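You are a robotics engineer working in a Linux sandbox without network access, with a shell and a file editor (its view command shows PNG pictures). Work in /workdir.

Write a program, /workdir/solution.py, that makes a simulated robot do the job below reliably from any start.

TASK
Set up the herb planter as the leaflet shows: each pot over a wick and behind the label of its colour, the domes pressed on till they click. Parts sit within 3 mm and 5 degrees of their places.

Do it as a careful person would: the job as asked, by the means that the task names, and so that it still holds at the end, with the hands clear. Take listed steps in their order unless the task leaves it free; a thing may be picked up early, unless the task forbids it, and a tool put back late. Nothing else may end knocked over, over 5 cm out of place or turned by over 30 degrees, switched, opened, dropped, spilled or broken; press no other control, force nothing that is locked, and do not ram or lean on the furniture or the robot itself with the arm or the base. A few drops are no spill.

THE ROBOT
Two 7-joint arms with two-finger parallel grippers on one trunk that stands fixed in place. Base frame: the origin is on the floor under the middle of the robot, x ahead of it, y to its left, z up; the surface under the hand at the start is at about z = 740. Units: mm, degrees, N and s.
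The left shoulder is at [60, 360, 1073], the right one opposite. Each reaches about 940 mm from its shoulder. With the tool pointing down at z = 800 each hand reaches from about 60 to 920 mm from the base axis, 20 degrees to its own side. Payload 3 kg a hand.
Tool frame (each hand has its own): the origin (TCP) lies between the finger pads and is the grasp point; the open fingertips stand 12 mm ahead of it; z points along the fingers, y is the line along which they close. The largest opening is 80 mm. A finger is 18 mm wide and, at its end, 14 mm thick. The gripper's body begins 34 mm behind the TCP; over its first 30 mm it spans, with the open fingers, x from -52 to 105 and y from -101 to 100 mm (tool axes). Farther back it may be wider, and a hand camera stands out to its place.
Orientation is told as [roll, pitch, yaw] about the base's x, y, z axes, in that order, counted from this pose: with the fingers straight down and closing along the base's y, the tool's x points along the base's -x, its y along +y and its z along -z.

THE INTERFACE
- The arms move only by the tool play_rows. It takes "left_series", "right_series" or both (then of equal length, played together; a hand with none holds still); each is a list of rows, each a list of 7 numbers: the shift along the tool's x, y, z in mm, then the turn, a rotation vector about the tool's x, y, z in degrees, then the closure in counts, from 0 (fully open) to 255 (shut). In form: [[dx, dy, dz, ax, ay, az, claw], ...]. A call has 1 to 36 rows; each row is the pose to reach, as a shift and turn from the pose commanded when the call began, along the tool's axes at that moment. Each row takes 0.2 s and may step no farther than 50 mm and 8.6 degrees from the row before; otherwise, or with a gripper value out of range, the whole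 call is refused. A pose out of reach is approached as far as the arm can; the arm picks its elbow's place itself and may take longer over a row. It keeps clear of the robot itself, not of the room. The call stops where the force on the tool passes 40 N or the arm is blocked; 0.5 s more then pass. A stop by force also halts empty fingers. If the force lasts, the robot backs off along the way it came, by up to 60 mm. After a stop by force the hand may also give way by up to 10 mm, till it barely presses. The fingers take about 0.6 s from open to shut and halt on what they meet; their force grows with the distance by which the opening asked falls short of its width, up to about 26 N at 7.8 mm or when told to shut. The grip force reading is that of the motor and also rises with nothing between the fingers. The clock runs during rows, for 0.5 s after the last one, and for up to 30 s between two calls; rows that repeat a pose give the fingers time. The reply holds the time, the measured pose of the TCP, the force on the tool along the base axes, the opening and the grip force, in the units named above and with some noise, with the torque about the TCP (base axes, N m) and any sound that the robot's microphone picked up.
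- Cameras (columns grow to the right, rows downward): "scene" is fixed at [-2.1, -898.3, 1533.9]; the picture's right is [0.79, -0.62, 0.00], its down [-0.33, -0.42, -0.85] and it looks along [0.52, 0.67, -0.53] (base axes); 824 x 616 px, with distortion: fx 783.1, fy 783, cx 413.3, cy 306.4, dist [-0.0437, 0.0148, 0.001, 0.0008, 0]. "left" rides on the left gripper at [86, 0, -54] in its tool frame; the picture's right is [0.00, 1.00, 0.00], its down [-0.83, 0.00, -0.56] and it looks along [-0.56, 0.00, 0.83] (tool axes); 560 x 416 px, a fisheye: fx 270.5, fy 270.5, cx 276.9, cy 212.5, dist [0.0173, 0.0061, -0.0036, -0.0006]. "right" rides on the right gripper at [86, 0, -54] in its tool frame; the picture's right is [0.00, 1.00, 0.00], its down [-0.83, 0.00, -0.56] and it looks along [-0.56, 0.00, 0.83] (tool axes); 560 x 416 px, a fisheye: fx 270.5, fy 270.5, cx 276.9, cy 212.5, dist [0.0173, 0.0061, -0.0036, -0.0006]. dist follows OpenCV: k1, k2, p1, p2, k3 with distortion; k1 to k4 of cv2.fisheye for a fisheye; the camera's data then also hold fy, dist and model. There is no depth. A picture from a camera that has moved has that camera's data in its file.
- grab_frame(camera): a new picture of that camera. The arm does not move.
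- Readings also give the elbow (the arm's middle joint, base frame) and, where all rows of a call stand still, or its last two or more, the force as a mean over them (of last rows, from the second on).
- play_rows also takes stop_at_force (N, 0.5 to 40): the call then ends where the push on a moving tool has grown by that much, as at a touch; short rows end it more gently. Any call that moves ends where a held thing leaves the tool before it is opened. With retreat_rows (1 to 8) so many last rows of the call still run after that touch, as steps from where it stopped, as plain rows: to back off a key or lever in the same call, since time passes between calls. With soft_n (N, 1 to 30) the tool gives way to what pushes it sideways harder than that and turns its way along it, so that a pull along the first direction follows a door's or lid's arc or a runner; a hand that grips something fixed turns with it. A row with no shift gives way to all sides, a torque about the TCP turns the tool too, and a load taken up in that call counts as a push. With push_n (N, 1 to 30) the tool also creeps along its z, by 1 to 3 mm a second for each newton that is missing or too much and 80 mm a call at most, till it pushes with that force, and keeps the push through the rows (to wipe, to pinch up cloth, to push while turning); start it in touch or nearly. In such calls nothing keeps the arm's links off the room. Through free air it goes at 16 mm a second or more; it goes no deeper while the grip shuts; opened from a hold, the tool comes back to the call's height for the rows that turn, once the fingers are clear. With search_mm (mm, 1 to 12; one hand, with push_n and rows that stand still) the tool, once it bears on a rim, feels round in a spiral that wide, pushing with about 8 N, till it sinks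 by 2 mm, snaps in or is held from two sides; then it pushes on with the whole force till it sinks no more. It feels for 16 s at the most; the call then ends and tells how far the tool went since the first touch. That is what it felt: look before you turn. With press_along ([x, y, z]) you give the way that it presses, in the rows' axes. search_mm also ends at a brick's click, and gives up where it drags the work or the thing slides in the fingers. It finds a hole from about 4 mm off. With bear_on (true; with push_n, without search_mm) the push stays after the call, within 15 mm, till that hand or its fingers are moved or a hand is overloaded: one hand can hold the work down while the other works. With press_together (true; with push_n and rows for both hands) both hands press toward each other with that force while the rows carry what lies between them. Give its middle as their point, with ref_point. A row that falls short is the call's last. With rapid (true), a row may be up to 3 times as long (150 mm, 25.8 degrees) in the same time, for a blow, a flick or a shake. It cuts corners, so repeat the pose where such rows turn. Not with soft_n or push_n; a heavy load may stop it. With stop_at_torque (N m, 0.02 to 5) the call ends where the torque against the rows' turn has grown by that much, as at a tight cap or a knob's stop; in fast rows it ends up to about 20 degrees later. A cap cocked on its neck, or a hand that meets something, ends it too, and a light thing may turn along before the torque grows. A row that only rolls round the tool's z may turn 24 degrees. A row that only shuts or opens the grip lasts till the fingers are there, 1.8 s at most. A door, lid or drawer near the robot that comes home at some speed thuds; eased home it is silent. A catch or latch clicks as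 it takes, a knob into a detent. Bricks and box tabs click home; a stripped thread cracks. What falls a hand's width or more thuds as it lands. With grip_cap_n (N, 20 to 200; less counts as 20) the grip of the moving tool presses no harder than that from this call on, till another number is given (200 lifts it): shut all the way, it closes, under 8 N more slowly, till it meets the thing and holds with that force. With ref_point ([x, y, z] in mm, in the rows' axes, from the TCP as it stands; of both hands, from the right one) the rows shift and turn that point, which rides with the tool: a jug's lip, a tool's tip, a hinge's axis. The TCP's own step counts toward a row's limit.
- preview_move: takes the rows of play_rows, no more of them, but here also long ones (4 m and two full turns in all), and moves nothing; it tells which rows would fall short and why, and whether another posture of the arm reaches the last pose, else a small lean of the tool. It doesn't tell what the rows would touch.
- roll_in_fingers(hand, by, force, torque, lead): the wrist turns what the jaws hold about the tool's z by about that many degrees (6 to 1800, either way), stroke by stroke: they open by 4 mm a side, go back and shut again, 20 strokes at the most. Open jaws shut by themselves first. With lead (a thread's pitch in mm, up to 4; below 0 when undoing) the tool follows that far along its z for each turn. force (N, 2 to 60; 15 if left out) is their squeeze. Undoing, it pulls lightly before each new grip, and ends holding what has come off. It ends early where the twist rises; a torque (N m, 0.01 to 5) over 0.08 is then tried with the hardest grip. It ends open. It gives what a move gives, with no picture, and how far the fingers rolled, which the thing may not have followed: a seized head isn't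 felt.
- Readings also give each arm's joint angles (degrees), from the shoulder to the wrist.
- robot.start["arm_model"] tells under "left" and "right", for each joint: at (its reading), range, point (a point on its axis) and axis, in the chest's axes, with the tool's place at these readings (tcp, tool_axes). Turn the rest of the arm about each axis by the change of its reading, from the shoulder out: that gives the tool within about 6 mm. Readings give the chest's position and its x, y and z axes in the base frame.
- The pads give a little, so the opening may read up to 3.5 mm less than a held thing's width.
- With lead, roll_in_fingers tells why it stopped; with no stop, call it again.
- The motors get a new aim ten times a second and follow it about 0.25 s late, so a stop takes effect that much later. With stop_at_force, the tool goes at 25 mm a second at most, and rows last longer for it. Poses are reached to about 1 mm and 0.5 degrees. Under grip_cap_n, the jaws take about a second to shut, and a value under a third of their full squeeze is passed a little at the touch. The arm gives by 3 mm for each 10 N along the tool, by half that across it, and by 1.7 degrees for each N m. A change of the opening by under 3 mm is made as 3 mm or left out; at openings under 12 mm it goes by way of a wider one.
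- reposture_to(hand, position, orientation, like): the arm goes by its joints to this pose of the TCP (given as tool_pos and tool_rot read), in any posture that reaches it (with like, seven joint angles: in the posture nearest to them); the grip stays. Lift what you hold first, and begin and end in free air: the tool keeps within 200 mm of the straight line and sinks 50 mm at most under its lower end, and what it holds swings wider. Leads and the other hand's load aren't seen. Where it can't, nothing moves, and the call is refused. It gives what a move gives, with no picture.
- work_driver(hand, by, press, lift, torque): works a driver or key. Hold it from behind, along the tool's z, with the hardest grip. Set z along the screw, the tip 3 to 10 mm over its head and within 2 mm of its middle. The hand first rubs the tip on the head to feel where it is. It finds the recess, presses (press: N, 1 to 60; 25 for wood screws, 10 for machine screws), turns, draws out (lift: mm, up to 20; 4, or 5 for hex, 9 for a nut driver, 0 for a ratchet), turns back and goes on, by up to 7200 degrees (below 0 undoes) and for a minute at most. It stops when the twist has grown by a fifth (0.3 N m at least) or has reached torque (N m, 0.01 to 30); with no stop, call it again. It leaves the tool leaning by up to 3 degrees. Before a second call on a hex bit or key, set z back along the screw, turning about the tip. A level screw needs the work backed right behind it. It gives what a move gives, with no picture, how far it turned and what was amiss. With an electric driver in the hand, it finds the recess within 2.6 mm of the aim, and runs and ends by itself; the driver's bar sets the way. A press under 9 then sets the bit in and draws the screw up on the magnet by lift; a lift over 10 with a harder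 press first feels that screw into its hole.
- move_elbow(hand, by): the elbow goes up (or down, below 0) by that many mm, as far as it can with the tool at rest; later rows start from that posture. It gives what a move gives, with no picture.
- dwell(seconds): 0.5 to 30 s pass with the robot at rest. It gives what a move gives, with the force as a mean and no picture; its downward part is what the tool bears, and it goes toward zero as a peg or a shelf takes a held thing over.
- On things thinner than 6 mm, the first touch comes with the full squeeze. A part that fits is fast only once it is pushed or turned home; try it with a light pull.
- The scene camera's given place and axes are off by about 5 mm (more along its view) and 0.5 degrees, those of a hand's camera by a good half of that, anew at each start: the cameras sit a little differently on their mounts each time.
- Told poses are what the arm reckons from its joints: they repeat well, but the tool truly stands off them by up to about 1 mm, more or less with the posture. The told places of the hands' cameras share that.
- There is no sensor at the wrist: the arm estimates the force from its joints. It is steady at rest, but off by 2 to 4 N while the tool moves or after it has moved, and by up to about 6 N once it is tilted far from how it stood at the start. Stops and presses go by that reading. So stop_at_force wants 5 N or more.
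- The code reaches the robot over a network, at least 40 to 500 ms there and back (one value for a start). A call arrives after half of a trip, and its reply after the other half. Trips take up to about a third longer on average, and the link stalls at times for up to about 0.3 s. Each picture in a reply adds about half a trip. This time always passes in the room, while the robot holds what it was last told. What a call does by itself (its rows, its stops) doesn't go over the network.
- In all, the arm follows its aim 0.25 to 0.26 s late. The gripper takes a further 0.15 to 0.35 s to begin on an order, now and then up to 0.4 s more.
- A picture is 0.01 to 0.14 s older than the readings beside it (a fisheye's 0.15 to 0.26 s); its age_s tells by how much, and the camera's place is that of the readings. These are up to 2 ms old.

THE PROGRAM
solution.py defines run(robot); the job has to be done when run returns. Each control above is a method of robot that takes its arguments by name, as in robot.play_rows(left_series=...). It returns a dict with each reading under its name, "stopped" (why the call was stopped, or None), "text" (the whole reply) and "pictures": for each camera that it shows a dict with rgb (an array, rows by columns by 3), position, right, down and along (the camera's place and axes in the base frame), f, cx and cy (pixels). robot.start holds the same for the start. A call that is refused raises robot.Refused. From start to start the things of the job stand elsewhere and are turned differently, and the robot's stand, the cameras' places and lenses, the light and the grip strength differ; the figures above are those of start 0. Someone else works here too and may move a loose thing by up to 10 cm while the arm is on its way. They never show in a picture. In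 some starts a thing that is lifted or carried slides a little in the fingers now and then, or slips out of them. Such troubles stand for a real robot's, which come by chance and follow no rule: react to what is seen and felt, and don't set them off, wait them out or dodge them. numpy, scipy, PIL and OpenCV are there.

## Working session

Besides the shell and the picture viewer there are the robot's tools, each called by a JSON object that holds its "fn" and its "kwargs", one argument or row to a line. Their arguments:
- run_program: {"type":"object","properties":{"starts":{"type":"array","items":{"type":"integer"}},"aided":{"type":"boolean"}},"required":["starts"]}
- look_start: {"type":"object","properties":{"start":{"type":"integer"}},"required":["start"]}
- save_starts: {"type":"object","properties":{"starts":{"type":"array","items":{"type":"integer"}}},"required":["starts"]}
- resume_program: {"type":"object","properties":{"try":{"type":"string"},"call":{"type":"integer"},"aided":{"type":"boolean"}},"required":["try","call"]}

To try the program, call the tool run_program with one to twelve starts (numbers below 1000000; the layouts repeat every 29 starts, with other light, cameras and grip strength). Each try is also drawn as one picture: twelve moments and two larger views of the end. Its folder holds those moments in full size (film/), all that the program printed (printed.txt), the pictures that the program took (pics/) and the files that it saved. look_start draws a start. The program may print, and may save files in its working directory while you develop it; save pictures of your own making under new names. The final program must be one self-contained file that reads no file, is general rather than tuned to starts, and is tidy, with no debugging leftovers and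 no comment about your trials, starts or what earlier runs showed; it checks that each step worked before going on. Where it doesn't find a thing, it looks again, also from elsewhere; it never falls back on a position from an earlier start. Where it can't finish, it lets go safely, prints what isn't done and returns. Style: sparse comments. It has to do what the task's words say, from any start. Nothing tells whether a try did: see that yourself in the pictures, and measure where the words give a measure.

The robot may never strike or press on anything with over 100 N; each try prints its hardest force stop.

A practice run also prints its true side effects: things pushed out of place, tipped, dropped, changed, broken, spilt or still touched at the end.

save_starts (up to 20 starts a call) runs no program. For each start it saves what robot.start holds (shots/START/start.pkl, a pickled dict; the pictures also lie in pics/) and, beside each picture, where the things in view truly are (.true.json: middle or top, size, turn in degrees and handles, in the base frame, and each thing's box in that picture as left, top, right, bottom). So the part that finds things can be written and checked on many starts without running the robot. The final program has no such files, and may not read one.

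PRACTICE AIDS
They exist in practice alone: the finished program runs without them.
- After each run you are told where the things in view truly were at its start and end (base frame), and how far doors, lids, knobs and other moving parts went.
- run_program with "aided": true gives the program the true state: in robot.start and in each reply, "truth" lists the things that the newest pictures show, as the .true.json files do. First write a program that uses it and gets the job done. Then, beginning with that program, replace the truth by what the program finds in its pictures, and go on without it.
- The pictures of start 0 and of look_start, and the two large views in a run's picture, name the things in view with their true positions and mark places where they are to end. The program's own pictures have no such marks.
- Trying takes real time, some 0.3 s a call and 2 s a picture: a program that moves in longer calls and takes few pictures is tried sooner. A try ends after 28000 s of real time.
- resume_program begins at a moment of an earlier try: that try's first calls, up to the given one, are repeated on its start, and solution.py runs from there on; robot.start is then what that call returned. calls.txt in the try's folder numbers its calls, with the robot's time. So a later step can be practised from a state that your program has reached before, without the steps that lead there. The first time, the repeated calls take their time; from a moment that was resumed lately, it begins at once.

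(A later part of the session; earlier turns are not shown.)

```bash
cd /workdir; ls; ls dev dev/src; wc -l dev/src/*; cat dev/build.py; cat dev/src/10_model.py
```

```text
dev
pics
runs
shots
solution.py
start0
dev:
aid.py
ba.py
build.py
calib0.py
cam.py
col.py
core.py
draw.py
drop.py
e1.py
e10.py
e2.py
e3.py
e4.py
e5.py
e6.py
e7.py
e8.py
e9.py
edit.py
ev.py
lib0.py
log.py
prof.py
prof2.py
prof3.py
rel.py
src
src_v1
tplan.py
tplan2.py
tr.sh
truth.py
tv1.py
tv2.py
tv3.py
x.py
x1.py
x5.pkl

dev/src:
10_model.py
20_vision.py
30_arm.py
35_scene.py
40_plan.py
50_job.py
  296 dev/src/10_model.py
  232 dev/src/20_vision.py
   89 dev/src/30_arm.py
  192 dev/src/35_scene.py
   71 dev/src/40_plan.py
  311 dev/src/50_job.py
 1191 total
import glob,sys
src=''.join(open(f).read() for f in sorted(glob.glob('/workdir/dev/src/*.py')))
open('/workdir/dev/core.py','w').write(src)
for h in sys.argv[1:]: src+='\n\n'+open('/workdir/dev/'+h+'.py').read()
open('/workdir/solution.py','w').write(src)
"""Sets up the herb planter in the leaflet's order: wicks, deck, pots, domes, labels, float.

Lengths are in mm, angles in degrees. Poses are 4 x 4 matrices. A hand's frame lies along
the base's axes when its fingers point down; a thing's frame has its origin at its foot.
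"""
from contextlib import suppress
from dataclasses import dataclass, replace
from itertools import chain, product

import cv2
import numpy as np
from numpy.linalg import inv, norm
from scipy.ndimage import gaussian_filter1d
from scipy.optimize import least_squares
from scipy.spatial.transform import Rotation

UP = np.array([0.0, 0.0, 1.0])


# ---------------------------------------------------------------- poses and solids

def pose(x=0, y=0, z=0, yaw=0, lean=0, roll=0):
    m = np.eye(4)
    m[:3, :3] = Rotation.from_euler("xyz", [roll, -lean, yaw], degrees=True).as_matrix()
    m[:3, 3] = x, y, z
    return m


def coords(m):
    roll, pitch, yaw = Rotation.from_matrix(m[:3, :3]).as_euler("xyz", degrees=True)
    return np.array([*m[:3, 3], yaw, -pitch, roll])


def nudge(step):
    """The pose made of a shift and a rotation vector."""
    m = pose(*step[:3])
    m[:3, :3] = Rotation.from_rotvec(step[3:], degrees=True).as_matrix()
    return m


def step_of(m):
    return np.r_[m[:3, 3], Rotation.from_matrix(m[:3, :3]).as_rotvec(degrees=True)]


def carry(m, points):
    return points @ m[:3, :3].T + m[:3, 3]


def raised(m, height):
    return pose(z=height) @ m


def angle(a, b):
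    return np.degrees(np.arccos(np.clip(a @ b, -1, 1)))


def spread(low, high, pitch):
    return np.linspace(low, high, int(np.ceil((high - low) / pitch)) + 1)


def midpoints(length, pitch):
    count = max(2, int(length / pitch))
    return (np.arange(count)[:, None] + 0.5) / count


def stacked(pairs):
    return [np.vstack(column) for column in zip(*pairs)]


class Solid:
    """Solids with a tone are matched in pictures, "plain" ones only hide, "glass" ones do neither."""

    def distance(self, points):
        result = self.bulk(points)
        for cut in self.cuts:
            result = np.maximum(result, -cut.bulk(points))
        return result

    def edges(self, eye, pitch):
        """Points on the edges seen from eye, with tangents that have the solid on their left."""
        found = self.outline(eye, pitch)
        for cut in self.cuts if eye[2] > self.high else ():
            points, tangents = cut.rim(self.high, pitch)
            found.append((points, -tangents))
        return stacked(found)


class Round(Solid):
    """An upright cylinder or cut cone."""

    def __init__(self, radius, low, high, tone=None, top=None, at=(0, 0), cuts=()):
        self.radii, self.at = (radius, top or radius), np.array([*at, 0.0])
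        self.low, self.high, self.tone, self.cuts = low, high, tone, cuts

    def bulk(self, p):
        radius = np.interp(p[..., 2], (self.low, self.high), self.radii)
        side = np.hypot(p[..., 0] - self.at[0], p[..., 1] - self.at[1]) - radius
        end = np.maximum(self.low - p[..., 2], p[..., 2] - self.high)
        return np.where((side > 0) & (end > 0), np.hypot(side, end), np.maximum(side, end))

    def rim(self, z, pitch):
        radius = np.interp(z, (self.low, self.high), self.radii)
        turn = 2 * np.pi * midpoints(max(2 * np.pi * radius, 12 * pitch), pitch)
        out = np.hstack([np.cos(turn), np.sin(turn), 0 * turn])
        return self.at + z * UP + radius * out, np.cross(UP, out)

    def skin(self, pitch):
        return np.vstack([self.rim(z, pitch)[0] for z in spread(self.low, self.high, pitch)])

    def outline(self, eye, pitch):
        slope = (self.radii[1] - self.radii[0]) / (self.high - self.low)
        found = []
        for z, facing in ((self.low, -1), (self.high, 1)):
            points, tangents = self.rim(z, pitch)
            cap = np.sign(facing * (eye[2] - z))
            keep = cap * ((eye - points) * (np.cross(tangents, UP) - slope * UP)).sum(1) < 0
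            found.append((points[keep], cap * facing * tangents[keep]))
        sight = eye - self.at
        ratio = (self.radii[0] + slope * (sight[2] - self.low)) / (norm(sight[:2]) + 1e-9)
        for way in (-1, 1) if abs(ratio) < 1 else ():
            turn = np.arctan2(sight[1], sight[0]) + way * np.arccos(ratio)
            out = np.array([np.cos(turn), np.sin(turn), 0])
            run = (self.high - self.low) * (UP + slope * out)
            points = self.at + self.low * UP + self.radii[0] * out + midpoints(norm(run), pitch) * run
            found.append((points, np.tile(way * run / norm(run), (len(points), 1))))
        return found


class Box(Solid):
    """Each of x, y and z is a pair of bounds or half a width."""
    FACES = np.vstack([np.eye(3), -np.eye(3)])

    def __init__(self, x, y, z, tone=None, cuts=()):
        self.bounds = np.array([b if np.ndim(b) else (-b, b) for b in (x, y, z)], float)
        self.middle, self.half = self.bounds.mean(1), np.ptp(self.bounds, axis=1) / 2
        self.high, self.tone, self.cuts = self.bounds[2, 1], tone, cuts

    def bulk(self, p):
        out = np.abs(p - self.middle) - self.half
        return norm(np.maximum(out, 0), axis=-1) + np.minimum(out.max(-1), 0)

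    def skin(self, pitch):
        grid = np.stack(np.meshgrid(*(spread(*b, pitch) for b in self.bounds)), -1).reshape(-1, 3)
        return grid[self.bulk(grid) > -1e-6]

    def edge(self, seen, hidden, pitch):
        along = np.cross(seen, hidden)
        run = (np.abs(along) @ self.half) * along
        points = self.middle + (seen + hidden) * self.half + (2 * midpoints(2 * norm(run), pitch) - 1) * run
        return points, np.tile(along, (len(points), 1))

    def rim(self, z, pitch):
        points, tangents = stacked(self.edge(UP, side, pitch) for side in self.FACES if not side[2])
        return points + (z - self.high) * UP, tangents

    def outline(self, eye, pitch):
        seen = self.FACES @ (eye - self.middle) > np.abs(self.FACES) @ self.half
        return [self.edge(a, b, pitch) for a in self.FACES[seen] for b in self.FACES[~seen] if not a @ b]


@dataclass
class Grip:
    point: tuple
    width: float    # opening while it holds
    opening: float  # opening on approach


@dataclass
class Shape:
    solids: list
    grips: tuple = ()
    lying: float = 0     # its tilt when it lies on its side
    spins: bool = False  # round about its z
    least: float = 0.42  # the least match of its edges at which it counts as seen

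    def __post_init__(self):
        self.skin = np.vstack([solid.skin(8) for solid in self.solids])
        self.hull = Box(*np.stack([self.skin.min(0), self.skin.max(0)], 1))

    def distance(self, points, through=None):
        return np.min([solid.distance(points) for solid in self.solids if solid.tone != through], 0)


@dataclass(eq=False)
class Thing:
    kind: str
    shape: Shape
    colour: str = ""
    seat: "Seat" = None
    local: np.ndarray = None  # its pose in its seat, or in the base frame; none while it is lost

    def __str__(self):
        return f"{self.colour} {self.kind}".strip()

    @property
    def pose(self):
        return self.seat.pose @ self.local if self.seat else self.local

    @pose.setter
    def pose(self, place):
        self.local = inv(self.seat.pose) @ place if self.seat else place

    def place(self, place, seat=None):
        self.seat = seat
        self.pose = place

    def at(self, place):
        return replace(self, seat=None, local=place)

    @property
    def middle(self):
        return carry(self.pose, self.shape.hull.middle)

    @property
    def upright(self):
        return self.pose[2, 2] > 0.85

    def distance(self, points, horizon, through=None):
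        local = carry(inv(self.pose), points)
        near = (np.abs(local - self.shape.hull.middle) < self.shape.hull.half + horizon).all(-1)
        result = np.full(near.shape, float(horizon))
        if near.any():
            result[near] = np.minimum(self.shape.distance(local[near], through), horizon)
        return result


@dataclass(eq=False)
class Seat:
    kind: str
    base: Thing
    offset: np.ndarray
    depth: float = 0  # how far a part enters it; none for a bare spot
    colour: str = ""

    def __str__(self):
        return f"{self.kind} of the {self.colour} row" if self.colour else self.kind

    @property
    def pose(self):
        return self.base.pose @ self.offset

    def takes(self, part):
        return part.kind == self.kind and part.colour in ("", self.colour)


# ---------------------------------------------------------------- the kit

TABLE = 740
ROWS = {"orange": 95, "blue": 20, "yellow": -55}
ROW_X, SLOT_X, FLOAT_AT = 15, -38, (15, -116)
BOARD_HEIGHT, RIM_HEIGHT, DECK_HEIGHT, LIP_HEIGHT = 11, 60, 14.8, 6.9
WICK_HOLDERS = [(35, y) for y in (205, 267, 329)]
LABEL_HOLDERS = [(35, y) for y in (-200, -272, -344)]
FLOAT_HOLDER = (-60, -320)

BOARD = Shape([Box((-220, 80), 400, (-BOARD_HEIGHT, 0), "plain")]
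              + [Round(10, 0, 18, "pale", at=at, cuts=[Round(5.4, 0, 99, at=at)]) for at in WICK_HOLDERS]
              + [Box((x - 8, x + 8), (y - 20, y + 20), (0, 25), "pale", [Box((x - 2.3, x + 2.3), (y - 7.6, y + 7.6), 99)])
                 for x, y in LABEL_HOLDERS]
              + [Round(11.4, 0, 25, "pale", at=FLOAT_HOLDER, cuts=[Round(6.5, 0, 99, at=FLOAT_HOLDER)])])
TROUGH = Shape([Box(54.7, 144.7, (3.5, RIM_HEIGHT - 0.4), "white", [Box(50.2, 140.4, (5, 99))])]
               + [Round(10.6, 5, 22.2, "green", at=(ROW_X, y)) for y in ROWS.values()])
LEAFLET = Shape([Box((0, 0.2), 210, (0, 297), "white"), Box((-0.2, 0), (-190, -3), (12, 83), "oak"),
                 Box((1, 170), 210, (0, 297), "glass")])
DECK_CUTS = ([Round(26.3, -20, 99, at=(ROW_X, y)) for y in ROWS.values()] + [Round(6.5, -20, 99, at=FLOAT_AT)]
             + [Box((SLOT_X - 2.3, SLOT_X + 2.3), (y - 7.6, y + 7.6), (-20, 99)) for y in ROWS.values()])
DECK = Shape([Box(54.8, 144.8, (LIP_HEIGHT + 0.3, DECK_HEIGHT), "oak", DECK_CUTS),
              Box(50, 140, (0, LIP_HEIGHT), "plain", DECK_CUTS)],
             [Grip((ROW_X, -17.5, 18), 22, 34)], least=0.55)
WICK = Shape([Round(5, 1.2, 53.8, "white"), Round(3, 0, 55, "glass")],
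             [Grip((0, 0, 47), 10, 30)], lying=90, spins=True, least=0.48)
POTS = {colour: Shape([Round(19.8, 0, 42, colour, top=25), Round(28.9, 42, 58, colour),
                       Round(23.8, 58, 64, colour, top=22.5, cuts=[Round(20.2, 63, 99)]), Round(16, 64, 86, "plain")],
                      [Grip((0, 0, 59), 57, 72)], lying=77, spins=True) for colour in ROWS}
DOME = Shape([Round(28.2, 0.5, 1.7, "moss", cuts=[Round(23.4, -9, 99)]), Round(27, 0, 30, "glass"),
              Round(27, 30, 44, "glass", top=14), Round(6.7, 44.5, 57.7, "green")],
             [Grip((0, 0, 59), 13, 36)], lying=90, spins=True, least=0.31)
LABELS = {colour: Shape([Box(1.8, 17.8, (22, 46), colour), Box(1.8, 6.7, (6, 22), colour), Box(1.8, 2.2, (0, 6), colour)],
                        [Grip((0, 0, 41), 35.5, 50)], lying=90) for colour in ROWS}
FLOAT = Shape([Round(6.1, 2, 50, "pale"), Round(10.8, 50, 64, "green"), Round(3.3, 64, 80.6, "red"),
               Round(3, 0, 82, "glass")],
              [Grip((0, 0, 66.5), 21, 38), Grip((0, 0, 37), 11.5, 26), Grip((0, 0, 20), 11.5, 26)], lying=84, spins=True)


def hand_boxes(opening):
    """The fingers, then the gripper's body, its camera and the wrist, in the hand's frame."""
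    inner = opening / 2
    fingers = [Box(9, sorted((way * (inner + near), way * (inner + far))), z)
               for way in (-1, 1) for near, far, z in ((0, 14, (-12, 8)), (0, 20, (8, 21)), (4, 26, (21, 34)))]
    return fingers + [Box(19, 102, (34, 60)), Box(28, 102, (60, 100)), Box((19, 53), 21, (45, 88)),
                      Box((-111, -75), 14, (47, 86)), Box((-75, -28), 8, (62, 86)), Box(48, 48, (100, 250))]


def hand_skin(opening):
    boxes = hand_boxes(opening)
    return np.vstack([box.skin(pitch) for box, pitch in zip(boxes, [7] * 6 + [9, 16, 11, 10, 16, 32])])
```

```bash
cd /workdir; cat dev/src/20_vision.py dev/src/30_arm.py
```

```text
# ---------------------------------------------------------------- seeing

# Bounds of hue and the least saturation.
HUES = {"orange": (2, 21, 0.42), "red": (-15, 14, 0.45), "yellow": (38, 62, 0.44), "blue": (207, 236, 0.4),
        "green": (95, 170, 0.2), "oak": (19, 31, 0.38)}
TONES = [*HUES, "pale", "white", "moss"]


def ramp(value, width):
    return np.clip(0.5 + value / width, 0, 1)


class View:
    """One picture of a hand's camera."""

    def __init__(self, picture, arm):
        self.arm, self.hand, self.picture = arm, arm.pose, picture
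        self.told = pose(*picture["position"])
        self.told[:3, :3] = np.array([picture["right"], picture["down"], picture["along"]]).T
        self.free = self.unmasked(arm.gap)
        self.develop()

    def develop(self):
        self.rgb = self.picture["rgb"] * np.float32(self.arm.balance / 255)
        smooth = cv2.GaussianBlur(self.rgb, (0, 0), 0.8)
        self.shade = np.log(smooth + 0.08)
        hue, saturation, value = cv2.split(cv2.cvtColor(smooth, cv2.COLOR_RGB2HSV))
        tones = [ramp((high - low) / 2 - np.abs((hue - (low + high) / 2 + 180) % 360 - 180), 8)
                 * ramp(saturation - least, least * 0.6) * ramp(value - 0.05, 0.04) for low, high, least in HUES.values()]
        pale = ramp(0.27 - saturation, 0.15) * ramp(value - 0.07, 0.06)
        white = pale * ramp(smooth[..., 0] / (smooth[..., 2] + 1e-3) - 0.91, 0.12)
        dark = ramp((cv2.GaussianBlur(self.shade, (0, 0), 4) - self.shade).mean(2) - 0.03, 0.06)
        moss = np.maximum(tones[TONES.index("green")], dark * pale)  # green, or a grey line behind glass
        self.tones = np.dstack(tones + [pale, white, moss])

    @property
    def camera(self):
        return self.told @ self.arm.lens

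    def project(self, points):
        p, lens = carry(inv(self.camera), points), self.picture
        radius = np.hypot(p[..., 0], p[..., 1]) + 1e-9
        theta = np.minimum(np.arctan2(radius, p[..., 2]), 1.5)
        scale = theta * np.polyval([*lens["dist"][3::-1], 1], theta ** 2) / radius
        return np.stack([lens["f"] * scale * p[..., 0] + lens["cx"], lens["fy"] * scale * p[..., 1] + lens["cy"]], -1)

    def unmasked(self, opening):
        """The pixels that show neither the hand nor the lens's border."""
        height, width = self.picture["rgb"].shape[:2]
        rows, columns = np.indices((height, width))
        mask = np.uint8(np.hypot(columns - self.picture["cx"], rows - self.picture["cy"]) > 1.07 * self.picture["f"])
        mask[int(0.86 * height):] = mask[0] = mask[:, 0] = mask[:, -1] = 1
        for box in hand_boxes(opening)[:6]:
            corners = self.project(carry(self.hand, box.skin(50)))
            cv2.fillConvexPoly(mask, cv2.convexHull(np.int32(np.round(corners))), 1)
        return cv2.dilate(mask, np.ones((9, 9), np.uint8)) == 0

    def index(self, pixels):
        column, row = np.moveaxis(np.rint(pixels).astype(int), -1, 0)
        return row.clip(0, self.free.shape[0] - 1), column.clip(0, self.free.shape[1] - 1)

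    def unhidden(self, points, things, margin=2):
        sight = self.camera[:3, 3] - points
        steps = np.arange(1.5, 150, 2.5)
        rays = points[:, None] + steps[:, None] * (sight / norm(sight, axis=1)[:, None])[:, None]
        passed = steps > norm(sight, axis=1)[:, None] - 10
        keep = self.free[self.index(self.project(points))]
        for thing in things:
            clear = thing.distance(rays[keep], 3, "glass") > np.minimum(0.08 * steps - 0.3, margin) - 0.2
            keep[keep] = (clear | passed[keep]).all(1)
        return keep

    def shows(self, thing, others):
        """Whether most of the thing is in sight."""
        skin = carry(raised(thing.pose, 1), thing.shape.skin)
        return self.unhidden(skin[::len(skin) // 60 + 1], others).mean() > 0.6

    def edges(self, thing, others):
        """The edges that ought to show: points in the thing's frame, outward normals in the picture, tones, axes."""
        eye = carry(inv(thing.pose), self.camera[:3, 3])
        pitch = np.clip(norm(thing.shape.hull.half) / 14, 2, 4)
        found = []
        for solid in thing.shape.solids:
            if solid.tone in TONES:
                points, tangents = solid.edges(eye, pitch)
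                alike = [other for other in thing.shape.solids if other is not solid and other.tone == solid.tone]
                keep = np.all([other.bulk(points) > 0.1 for other in alike] + [np.ones(len(points), bool)], 0)
                found.append((points[keep], tangents[keep], np.full((keep.sum(), 1), TONES.index(solid.tone))))
        points, tangents, tones = stacked(found)
        world = carry(thing.pose, points)
        pixels = self.project(world)
        run = self.project(carry(thing.pose, points + 0.1 * tangents)) - pixels
        normals = run[:, ::-1] * [-1, 1] / (norm(run, axis=1)[:, None] + 1e-9)
        keep = self.unhidden(world, [thing], 0)
        keep[keep] = self.unhidden(world[keep], others)
        return points[keep], normals[keep], tones[keep, 0], np.abs(tangents[keep]).argmax(1)

    def evidence(self, pixels, normals, tones, span):
        """How much each pixel looks like an edge with the given tone inside."""
        inner, outer = self.index(pixels - span * normals), self.index(pixels + span * normals)
        contrast = norm(self.shade[inner] - self.shade[outer], axis=-1)
        match = self.tones[(*inner, tones)] * (1 - 0.6 * self.tones[(*outer, tones)])
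        return contrast / (contrast + 0.2) * (0.2 + 0.8 * match) * self.free[inner]

    def measure(self, pixels, normals, tones, reach):
        """The nearest fitting edge along each normal, and a weight for it."""
        steps = np.arange(-reach - 1, reach + 1.01, 0.25)
        line = pixels[:, None] + steps[:, None] * normals[:, None]
        profile = cv2.remap(self.rgb, line.astype(np.float32), None, cv2.INTER_CUBIC)
        slope = 4 * norm(gaussian_filter1d(profile, 2.5, axis=1, order=1, mode="nearest"), axis=2)
        strength = slope / (profile.mean(2) + 0.15)
        match = self.tones[(*self.index(line - 1.7 * normals[:, None]), tones[:, None])]
        peak = (slope > np.roll(slope, 1, 1)) & (slope >= np.roll(slope, -1, 1)) & (np.abs(steps) <= reach)
        merit = peak * strength / (strength + 0.15) * (0.25 + 0.75 * match)
        best = (merit * np.exp(-0.5 * (steps / reach) ** 2)).argmax(1).clip(1, len(steps) - 2)
        each = np.arange(len(best))
        a, b, c = (slope[each, best + k] for k in (-1, 0, 1))
        offset = steps[best] + 0.25 * np.clip(0.5 * (a - c) / np.minimum(a - 2 * b + c, -1e-9), -1, 1)
        return pixels + offset[:, None] * normals, merit[each, best]

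    def flattened(self, tone, height, xs, ys):
        """The tone as it would lie on a level plane."""
        pixels = self.project(np.dstack([*np.meshgrid(xs, ys, indexing="ij"), np.full((len(xs), len(ys)), height)]))
        at = self.index(pixels)
        return np.float32(self.tones[(*at, TONES.index(tone))] * self.free[at])


def settle(view, thing, others, reach, axes=np.eye(3)[:2]):
    """Shifts the thing along two axes to where its outline matches best; returns the match and that pose."""
    points, normals, tones, _ = view.edges(thing, others)
    if len(points) < 12:
        return 0, thing.pose
    pick = slice(None, None, len(points) // 150 + 1)
    world = carry(thing.pose, points[pick])
    pixel = np.median(norm(world - view.camera[:3, 3], axis=1)) / view.picture["f"]
    pitch = max(1.6 * pixel, reach / 18)
    steps = spread(-reach, reach, pitch)
    shifts = np.dstack(np.meshgrid(steps, steps)).reshape(-1, 2) @ axes
    span = max(2, 0.7 * pitch / pixel)
    score = view.evidence(view.project(world + shifts[:, None]), normals[pick], tones[pick], span).mean(1)
    best = (score * (1 - 0.1 * (norm(shifts, axis=1) / reach) ** 2)).argmax()
    return score[best], pose(*shifts[best]) @ thing.pose


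@dataclass
class Guess:
    """A thing whose pose is open by sigma along and about the axes of frame."""
    thing: Thing
    frame: np.ndarray
    sigma: tuple
    within: float = np.inf  # only edges so near to the frame's z axis count


def adjust(views, guesses, others, lens=None, reaches=(3.5, 2, 1.5)):
    """Fits the guesses' poses, and the lens of the arm given as lens, to the edges in the views.

    Returns the poorest match, from 0 to 1, of any of the things in any view that shows it.
    """
    starts = [guess.thing.pose for guess in guesses]
    sigma = np.concatenate([guess.sigma for guess in guesses] + [[2.5, 2.5, 4, 0.3, 0.3, 0.3]] * bool(lens) + [[0.2]])
    first_lens = lens and lens.lens

    def apply(x):
        steps = x[:-1].reshape(-1, 6)
        for guess, start, step in zip(guesses, starts, steps):
            guess.thing.pose = guess.frame @ nudge(step) @ inv(guess.frame) @ start
        if lens:
            lens.lens = first_lens @ nudge(steps[-1])

    def misses(view, thing, points, normals, found, *_):
        return ((view.project(carry(thing.pose, points)) - found) * normals).sum(1)

    def residuals(z):
        apply(z * sigma)
        errors = [(misses(*mark) + z[-1] * sigma[-1], mark[-2]) for mark in marks]
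        return np.concatenate([z] + [np.sign(e) * np.sqrt(w * np.log1p((e / 0.4) ** 2)) for e, w in errors])

    def match(mark):
        """Edges of each tone and direction count alike, however many they are."""
        weights, groups = mark[-2:]
        each = np.minimum(2 * weights, 1) * np.exp(-0.5 * (misses(*mark) / 0.9) ** 2)
        return np.average(each, weights=1 / np.maximum(np.bincount(groups)[groups], 12))

    z, everything = np.zeros(len(sigma)), others + [guess.thing for guess in guesses]
    for reach in reaches:
        marks = []
        for view, guess in product(views, guesses):
            thing = guess.thing
            edges = view.edges(thing, [other for other in everything if other is not thing])
            near = norm(carry(inv(guess.frame) @ thing.pose, edges[0])[:, :2], axis=1) < guess.within
            points, normals, tones, axes = (column[near] for column in edges)
            if len(points) >= 16:
                found, weights = view.measure(view.project(carry(thing.pose, points)), normals, tones, reach)
                marks.append((view, thing, points, normals, found, weights, 3 * tones + axes))
        z = least_squares(residuals, z, max_nfev=12, xtol=1e-3, ftol=1e-3).x
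        apply(z * sigma)
    return min(map(match, marks), default=0)


def sightings(view, thing, rest, yaws, region, count):
    """Poses, out of the rest pose turned and shifted across the region, at which the thing's tones show best."""
    pitch = 2.0
    xs, ys = (np.arange(low, high, pitch) for low, high in region)
    half = int((norm(thing.shape.skin - thing.shape.hull.middle, axis=1).max() + 14) / pitch)
    cells = pitch * np.arange(-half, half + 1)
    rest = pose(*-thing.at(rest).middle[:2]) @ rest
    heights = carry(rest, thing.shape.skin)[:, 2]
    levels = np.arange(heights.min() + 0.7, heights.max(), 2.5)
    grid = carry(inv(rest), np.stack(np.meshgrid(cells, cells, levels, indexing="ij"), -1))
    solids = [solid for solid in thing.shape.solids if solid.tone != "glass"]
    tops = np.array([np.where(solid.distance(grid) < 0, levels, -np.inf).max(-1) for solid in solids])
    owner = np.where(np.isfinite(tops.max(0)), tops.argmax(0), -1)
    layers = []
    for k, solid in enumerate(solids):
        inside = owner == k
        if solid.tone in TONES and inside.sum() > 4:
            alike = np.isin(owner, [j for j, other in enumerate(solids) if other.tone == solid.tone])
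            around = (cv2.dilate(np.uint8(inside), np.ones((9, 9), np.uint8)) > 0) & ~alike
            height = np.median(tops[k][inside]) if rest[2, 2] > 0.85 else thing.at(rest).middle[2]
            kernel = np.float32(inside / inside.sum() - around / max(around.sum(), 1))
            layers.append((view.flattened(solid.tone, height, xs, ys), kernel))
    turns = [cv2.getRotationMatrix2D((half, half), float(yaw), 1) for yaw in yaws]
    scores = np.array([np.mean([cv2.filter2D(layer, -1, cv2.warpAffine(kernel, turn, kernel.shape))
                                for layer, kernel in layers], 0) for turn in turns])
    found = []
    while len(found) < count and scores.max() > 0.1:
        k, i, j = np.unravel_index(scores.argmax(), scores.shape)
        found.append(pose(xs[i], ys[j], yaw=yaws[k]) @ rest)
        scores[:, max(i - 10, 0):i + 11, max(j - 10, 0):j + 11] = -1
    return found


# ---------------------------------------------------------------- moving the arms

class Trouble(Exception):
    """A step did not work; it may be tried anew."""


class Arm:
    TOOL_AXES = np.array([-1, 1, -1] * 2)
    REACH = 704

    def __init__(self, robot, name):
        self.robot, self.name = robot, name
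        self.side = 1 if name == "left" else -1
        self.shoulder = np.add(robot.start["chest position"], [60, 360 * self.side, 0])
        self.opening = 80
        self.lens = np.eye(4)
        self.set_white(robot.start["pictures"][name]["rgb"][-20:-4, 200:-200])  # the gripper's housing
        self.load = self.hold = self.width = None
        self.clicked = self.slipped = False
        self.read(robot.start)
        self.aim = self.pose

    def read(self, reply):
        roll, pitch, yaw = reply[self.name + "_tool_rot"]
        self.pose = pose(*reply[self.name + "_tool_pos"], yaw, -pitch, roll)
        self.gap = reply[self.name + "_opening"]
        self.stopped = reply["stopped"] or ""
        self.slipped |= "left the tool" in self.stopped
        self.clicked |= any(sound in str(reply.get("heard")) for sound in ("snap", "click"))

    def set_white(self, pixels):
        white = np.median(pixels.reshape(-1, 3), 0) + 1
        self.balance = white.mean() / white

    @property
    def holds(self):
        return self.load is not None and not self.slipped and abs(self.gap - self.width) < 4

    def stretch(self, m):
        """Distance from the shoulder to the wrist."""
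        flange = m[:3, 3] + 207 * m[:3, 2] - self.shoulder
        along = flange @ m[:3, 2]
        return np.hypot(along, norm(flange - along * m[:3, 2]) - 88)

    def bearing(self, m):
        return np.degrees(np.arctan2(*(m[:3, 3] - self.shoulder)[1::-1]))

    def twist(self, m):
        """The hand's yaw against the arm's bearing, within the wrist's travel."""
        middle = -45 * self.side
        return (np.degrees(np.arctan2(-m[0, 1], m[1, 1])) - self.bearing(m) - middle + 180) % 360 + middle - 180

    def between(self, start, goal, pace, turn=7):
        """Evenly spaced poses after start, up to goal, that turn the way the wrist can."""
        a, b = coords(start), coords(goal)
        for c, m in ((a, start), (b, goal)):
            c[3] += 360 * round((self.bearing(m) + self.twist(m) - c[3]) / 360)
        count = int(max(norm((b - a)[:3]) / pace, norm((b - a)[3:]) / turn)) + 1
        return [pose(*(a + (b - a) * k / count)) for k in range(1, count + 1)]

    def rows(self, path):
        claw = round((80 - self.opening) * 255 / 80)
        return {self.name + "_series": [[*map(float, step_of(inv(self.aim) @ m) * self.TOOL_AXES), claw] for m in path]}

    def play(self, path, touch=None):
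        """Follows the path, up to a touch of that force if one is given; tells whether it ran to its end."""
        options = {"stop_at_force": touch} if touch else {}
        for k in range(0, len(path), 22):
            leg = path[k:k + 22]
            try:
                self.read(self.robot.play_rows(**self.rows(leg), **options))
            except self.robot.Refused as refusal:
                raise Trouble(f"a move was refused ({refusal})") from refusal
            miss = np.zeros(6) if touch else step_of(inv(leg[-1]) @ self.pose)
            if self.stopped or norm(miss[:3]) > 6 or norm(miss[3:]) > 3:
                self.aim = self.pose
                return False
            # Rows count from the pose last commanded, which is only known through the readings.
            self.aim = leg[-1] @ nudge(0.6 * miss)
        return True

    def go(self, goal, pace=40, touch=None):
        return self.play(self.between(self.aim, goal, pace) + [goal], touch)

    def set_opening(self, opening):
        self.opening = opening
        self.play([self.aim] * 3, touch=40)
```

```bash
cd /workdir; cat dev/src/35_scene.py
```

```text
# ---------------------------------------------------------------- knowing where things are

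def resting(shape, tilt):
    """The pose of a shape that rests on z = 0 with that tilt."""
    tipped = pose(lean=-tilt)
    return raised(tipped, -carry(tipped, shape.skin)[:, 2].min())


class Scene:
    def __init__(self, robot):
        self.robot = robot
        self.arms = [Arm(robot, "left"), Arm(robot, "right")]
        self.trough, self.board = Thing("trough", TROUGH), Thing("board", BOARD)
        self.leaflet, self.deck = Thing("leaflet", LEAFLET), Thing("deck", DECK)
        pots = {colour: Thing("pot", POTS[colour], colour) for colour in ROWS}
        self.parts = [*(Thing("wick", WICK) for _ in ROWS), self.deck, *pots.values(),
                      *(Thing("dome", DOME) for _ in ROWS),
                      *(Thing("label", LABELS[colour], colour) for colour in ROWS), Thing("float", FLOAT)]
        self.holders = [*(Seat("wick", self.board, pose(*at), 18) for at in WICK_HOLDERS),
                        *(Seat("label", self.board, pose(*at, 3), 22) for at in LABEL_HOLDERS),
                        Seat("float", self.board, pose(*FLOAT_HOLDER), 25)]
        rows = list(ROWS.items())
        self.seats = [*(Seat("wick", self.trough, pose(ROW_X, y, 6), 16, c) for c, y in rows[::-1]),
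                      Seat("deck", self.trough, pose(z=RIM_HEIGHT - LIP_HEIGHT), LIP_HEIGHT),
                      *(Seat("pot", self.deck, pose(ROW_X, y, DECK_HEIGHT - 42), 42, c) for c, y in rows[::-1]),
                      *(Seat("dome", pots[c], pose(z=58), 6, c) for c in ROWS),
                      *(Seat("label", self.deck, pose(SLOT_X, y, DECK_HEIGHT - 22), 22, c) for c, y in rows),
                      Seat("float", self.deck, pose(*FLOAT_AT, DECK_HEIGHT - 50), 50)]
        self.visited, self.pressed = set(self.holders), set()
        self.last_seen = None  # where a part was lost

    @property
    def level(self):
        return self.board.pose[2, 3]

    @property
    def lost(self):
        return [part for part in self.parts if part.pose is None]

    def lose(self, part):
        self.last_seen = part.middle
        part.place(None)

    def others(self, *leave):
        things = [self.board, self.trough, self.leaflet, *self.parts]
        return [thing for thing in things if thing.pose is not None and thing not in leave]

    def loose(self, *leave):
        return [part for part in self.parts if part.pose is not None and not part.seat and part not in leave]

    def occupant(self, seat):
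        return next((part for part in self.parts if part.seat is seat), None)

    def look(self, arm):
        if arm.load:
            arm.load.pose = arm.pose @ arm.hold
        return View(self.robot.grab_frame(camera=arm.name)["pictures"][arm.name], arm)

    def fit(self, view, thing, sigma, frame=None, within=np.inf, **options):
        frame = pose(*thing.middle) if frame is None else frame
        return adjust([view], [Guess(thing, frame, sigma, within)], self.others(thing), **options)

    def match_loose(self, view, thing, reach):
        """Fits a thing that stands or lies free, starting from its present pose."""
        thing.pose = settle(view, thing, self.others(thing), reach)[1]
        tilt = 1.5 if thing is self.deck else 0.1
        turn = 0.01 if thing.shape.spins and thing.upright else 8
        self.fit(view, thing, (5, 5, 6, tilt, tilt, turn), reaches=(5, 3, 2))
        free, sight = thing.pose, thing.middle - view.camera[:3, 3]
        foot, best = carry(free, thing.shape.skin)[:, 2].min(), (0, free)
        for floor in (self.level, self.level - BOARD_HEIGHT):
            thing.pose = pose(*sight * (floor - foot) / min(sight[2], -20)) @ free
            off_board = self.board.distance(np.array([[*thing.middle[:2], self.level - 1]]), 9)[0]
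            if off_board < 7 if floor == self.level else off_board > 0:
                score = self.fit(view, thing, (5, 5, 0.05, tilt, tilt, turn), reaches=(2.5, 1.5))
                best = (score, thing.pose) if score > best[0] else best
        score, thing.pose = best
        return score

    def match_seated(self, view, thing):
        thing.pose = thing.seat.pose
        thing.pose = settle(view, thing, self.others(thing), 5)[1]
        tilt, turn = (0.5, 0.01) if thing.shape.spins else (0.2, 1)
        return self.fit(view, thing, (1.5, 1.5, 0.1, tilt, tilt, turn), thing.pose, reaches=(2.5, 2, 1.5))

    def confirm(self, view, thing):
        """Tells whether the thing is still there, and refines its pose."""
        before = thing.pose
        score = self.match_seated(view, thing) if thing.seat else self.match_loose(view, thing, 16)
        if score < thing.shape.least:
            thing.pose = before
        return score >= thing.shape.least

    def distinct(self, thing):
        """Whether the thing's pose leaves room for all that is already known."""
        core = carry(thing.pose, thing.shape.skin)
        return all(np.mean(other.distance(core, 3) < (2 if other.shape is thing.shape else -3)) < 0.25
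                   for other in self.others(thing, thing.seat and thing.seat.base))

    def best_of(self, thing, trials):
        """Leaves the thing where the best of the trials found it, else as it was; tells whether one did."""
        best = thing.shape.least, thing.pose, thing.seat
        for score in trials:
            if score > best[0] and self.distinct(thing):
                best = score, thing.pose, thing.seat
                if score > 0.7:
                    break
        thing.place(*best[1:])
        return best[0] > thing.shape.least

    def spot(self, view, part, lying=False):
        """Seeks a part in one view: in the seats of its kind and standing free, or else lying."""
        def trials():
            for seat in () if lying else self.holders + self.seats:
                if seat.kind == part.kind and seat in self.visited and self.occupant(seat) in (None, part):
                    part.place(seat.pose, seat)
                    yield self.match_seated(view, part)
            if part.shape.lying if lying else part.kind not in ("wick", "label"):
                x, y = self.board.pose[0, 3], view.hand[1, 3]
                yaws = [0] if part.shape.spins and not lying else range(0, 360, 3 if part is self.deck else 12)
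                rest = raised(resting(part.shape, part.shape.lying * lying), self.level)
                for place in sightings(view, part, rest, yaws, ((x - 330, x + 230), (y - 400, y + 400)), 6):
                    part.place(place)
                    if self.distinct(part) and view.shows(part, self.others(part)):
                        yield self.match_loose(view, part, 12) - (0.2 if lying else 0.12)
        return self.best_of(part, trials())

    def spot_trough(self, view):
        def trials():
            region = (350, 1000), (-450, 450)
            for self.trough.pose in sightings(view, self.trough, pose(z=self.level), range(-45, 46, 3), region, 4):
                self.trough.pose = settle(view, self.trough, [], 12)[1]
                yield self.fit(view, self.trough, (5, 5, 2, 0.01, 0.01, 3), reaches=(6, 3, 2))
        return self.best_of(self.trough, trials())

    def spot_leaflet(self, view):
        """Seeks the leaflet, which leans back behind the board."""
        def trials():
            starts = [self.board.pose @ pose(140, y, -BOARD_HEIGHT, yaw, -27)
                      for y in (-60, 60) for yaw in range(-21, 22, 3)]
            matches = [settle(view, self.leaflet.at(start), self.others(self.leaflet), 75) for start in starts]
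            for _, self.leaflet.pose in sorted(matches, key=lambda match: -match[0])[:3]:
                foot = pose(*self.leaflet.pose[:3, 3])
                yield self.fit(view, self.leaflet, (9, 9, 0.1, 0.01, 0.5, 3), foot, reaches=(7, 4, 2))
        return self.best_of(self.leaflet, trials())

    def balance(self, view):
        """Sets the camera's white by the trough."""
        at = view.index(view.project(carry(self.trough.pose, Box(45, 135, (59, 60)).skin(5))))
        if view.free[at].sum() > 100:
            view.arm.set_white(view.picture["rgb"][at][view.free[at]])
            view.develop()

    def calibrate(self, arm, views):
        """Finds how the camera sits on its hand from views of the trough and the deck."""
        def fit(height, reaches):
            guesses = [Guess(self.trough, self.trough.pose, (6, 6, height, 0.01, 0.01, 1))]
            if self.deck.pose is not None:
                guesses.append(Guess(self.deck, self.deck.pose, (6, 6, 2, 0.5, 0.5, 1)))
            return adjust(views, guesses, [], lens=arm, reaches=reaches) > TROUGH.least

        agree = fit(3, (7, 4, 3))
        # The table's stated height is finer than what the pictures tell, unless they clearly differ.
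        excess = self.trough.pose[2, 3] - TABLE - BOARD_HEIGHT
        if abs(excess) < 6:
            self.trough.pose = raised(self.trough.pose, -excess)
        return agree and fit(0.01, (4, 3, 2, 1.5))

    def check_hold(self, view, measured):
        """Measures how the part lies in the fingers; an earlier measurement stands unless the part has slid."""
        part = view.arm.load
        expected, sigma = part.pose, (0.7, 0.3, 0.5, 0.3, 1, 0.01 if part.shape.spins else 0.5)

        def trials():
            if measured:
                yield self.fit(view, part, [0.01] * 6, reaches=[2])
            yield self.fit(view, part, sigma, view.hand, reaches=(7, 4, 2)) - 0.15 * measured
            part.pose = settle(view, part.at(expected), self.others(part), 10, view.hand[:3, 1:3].T)[1]
            yield self.fit(view, part, sigma, view.hand, reaches=(7, 4, 2)) - 0.15
        self.best_of(part, trials())
        view.arm.hold = inv(view.hand) @ part.pose

    def sight_seat(self, view, seat):
        """Refines the pose of what a seat belongs to, unless the deck in the hand hides it."""
        if view.arm.load is self.deck:
            return
        base, before = seat.base, seat.base.pose
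        turn, within = (0.5, np.inf) if seat.kind == "deck" else (0.05, 65)
        if self.fit(view, base, (1.5, 1.5, 0.02, 0.01, 0.01, turn), seat.pose, within, reaches=(5, 3, 2)) < 0.35:
            base.pose = before
```

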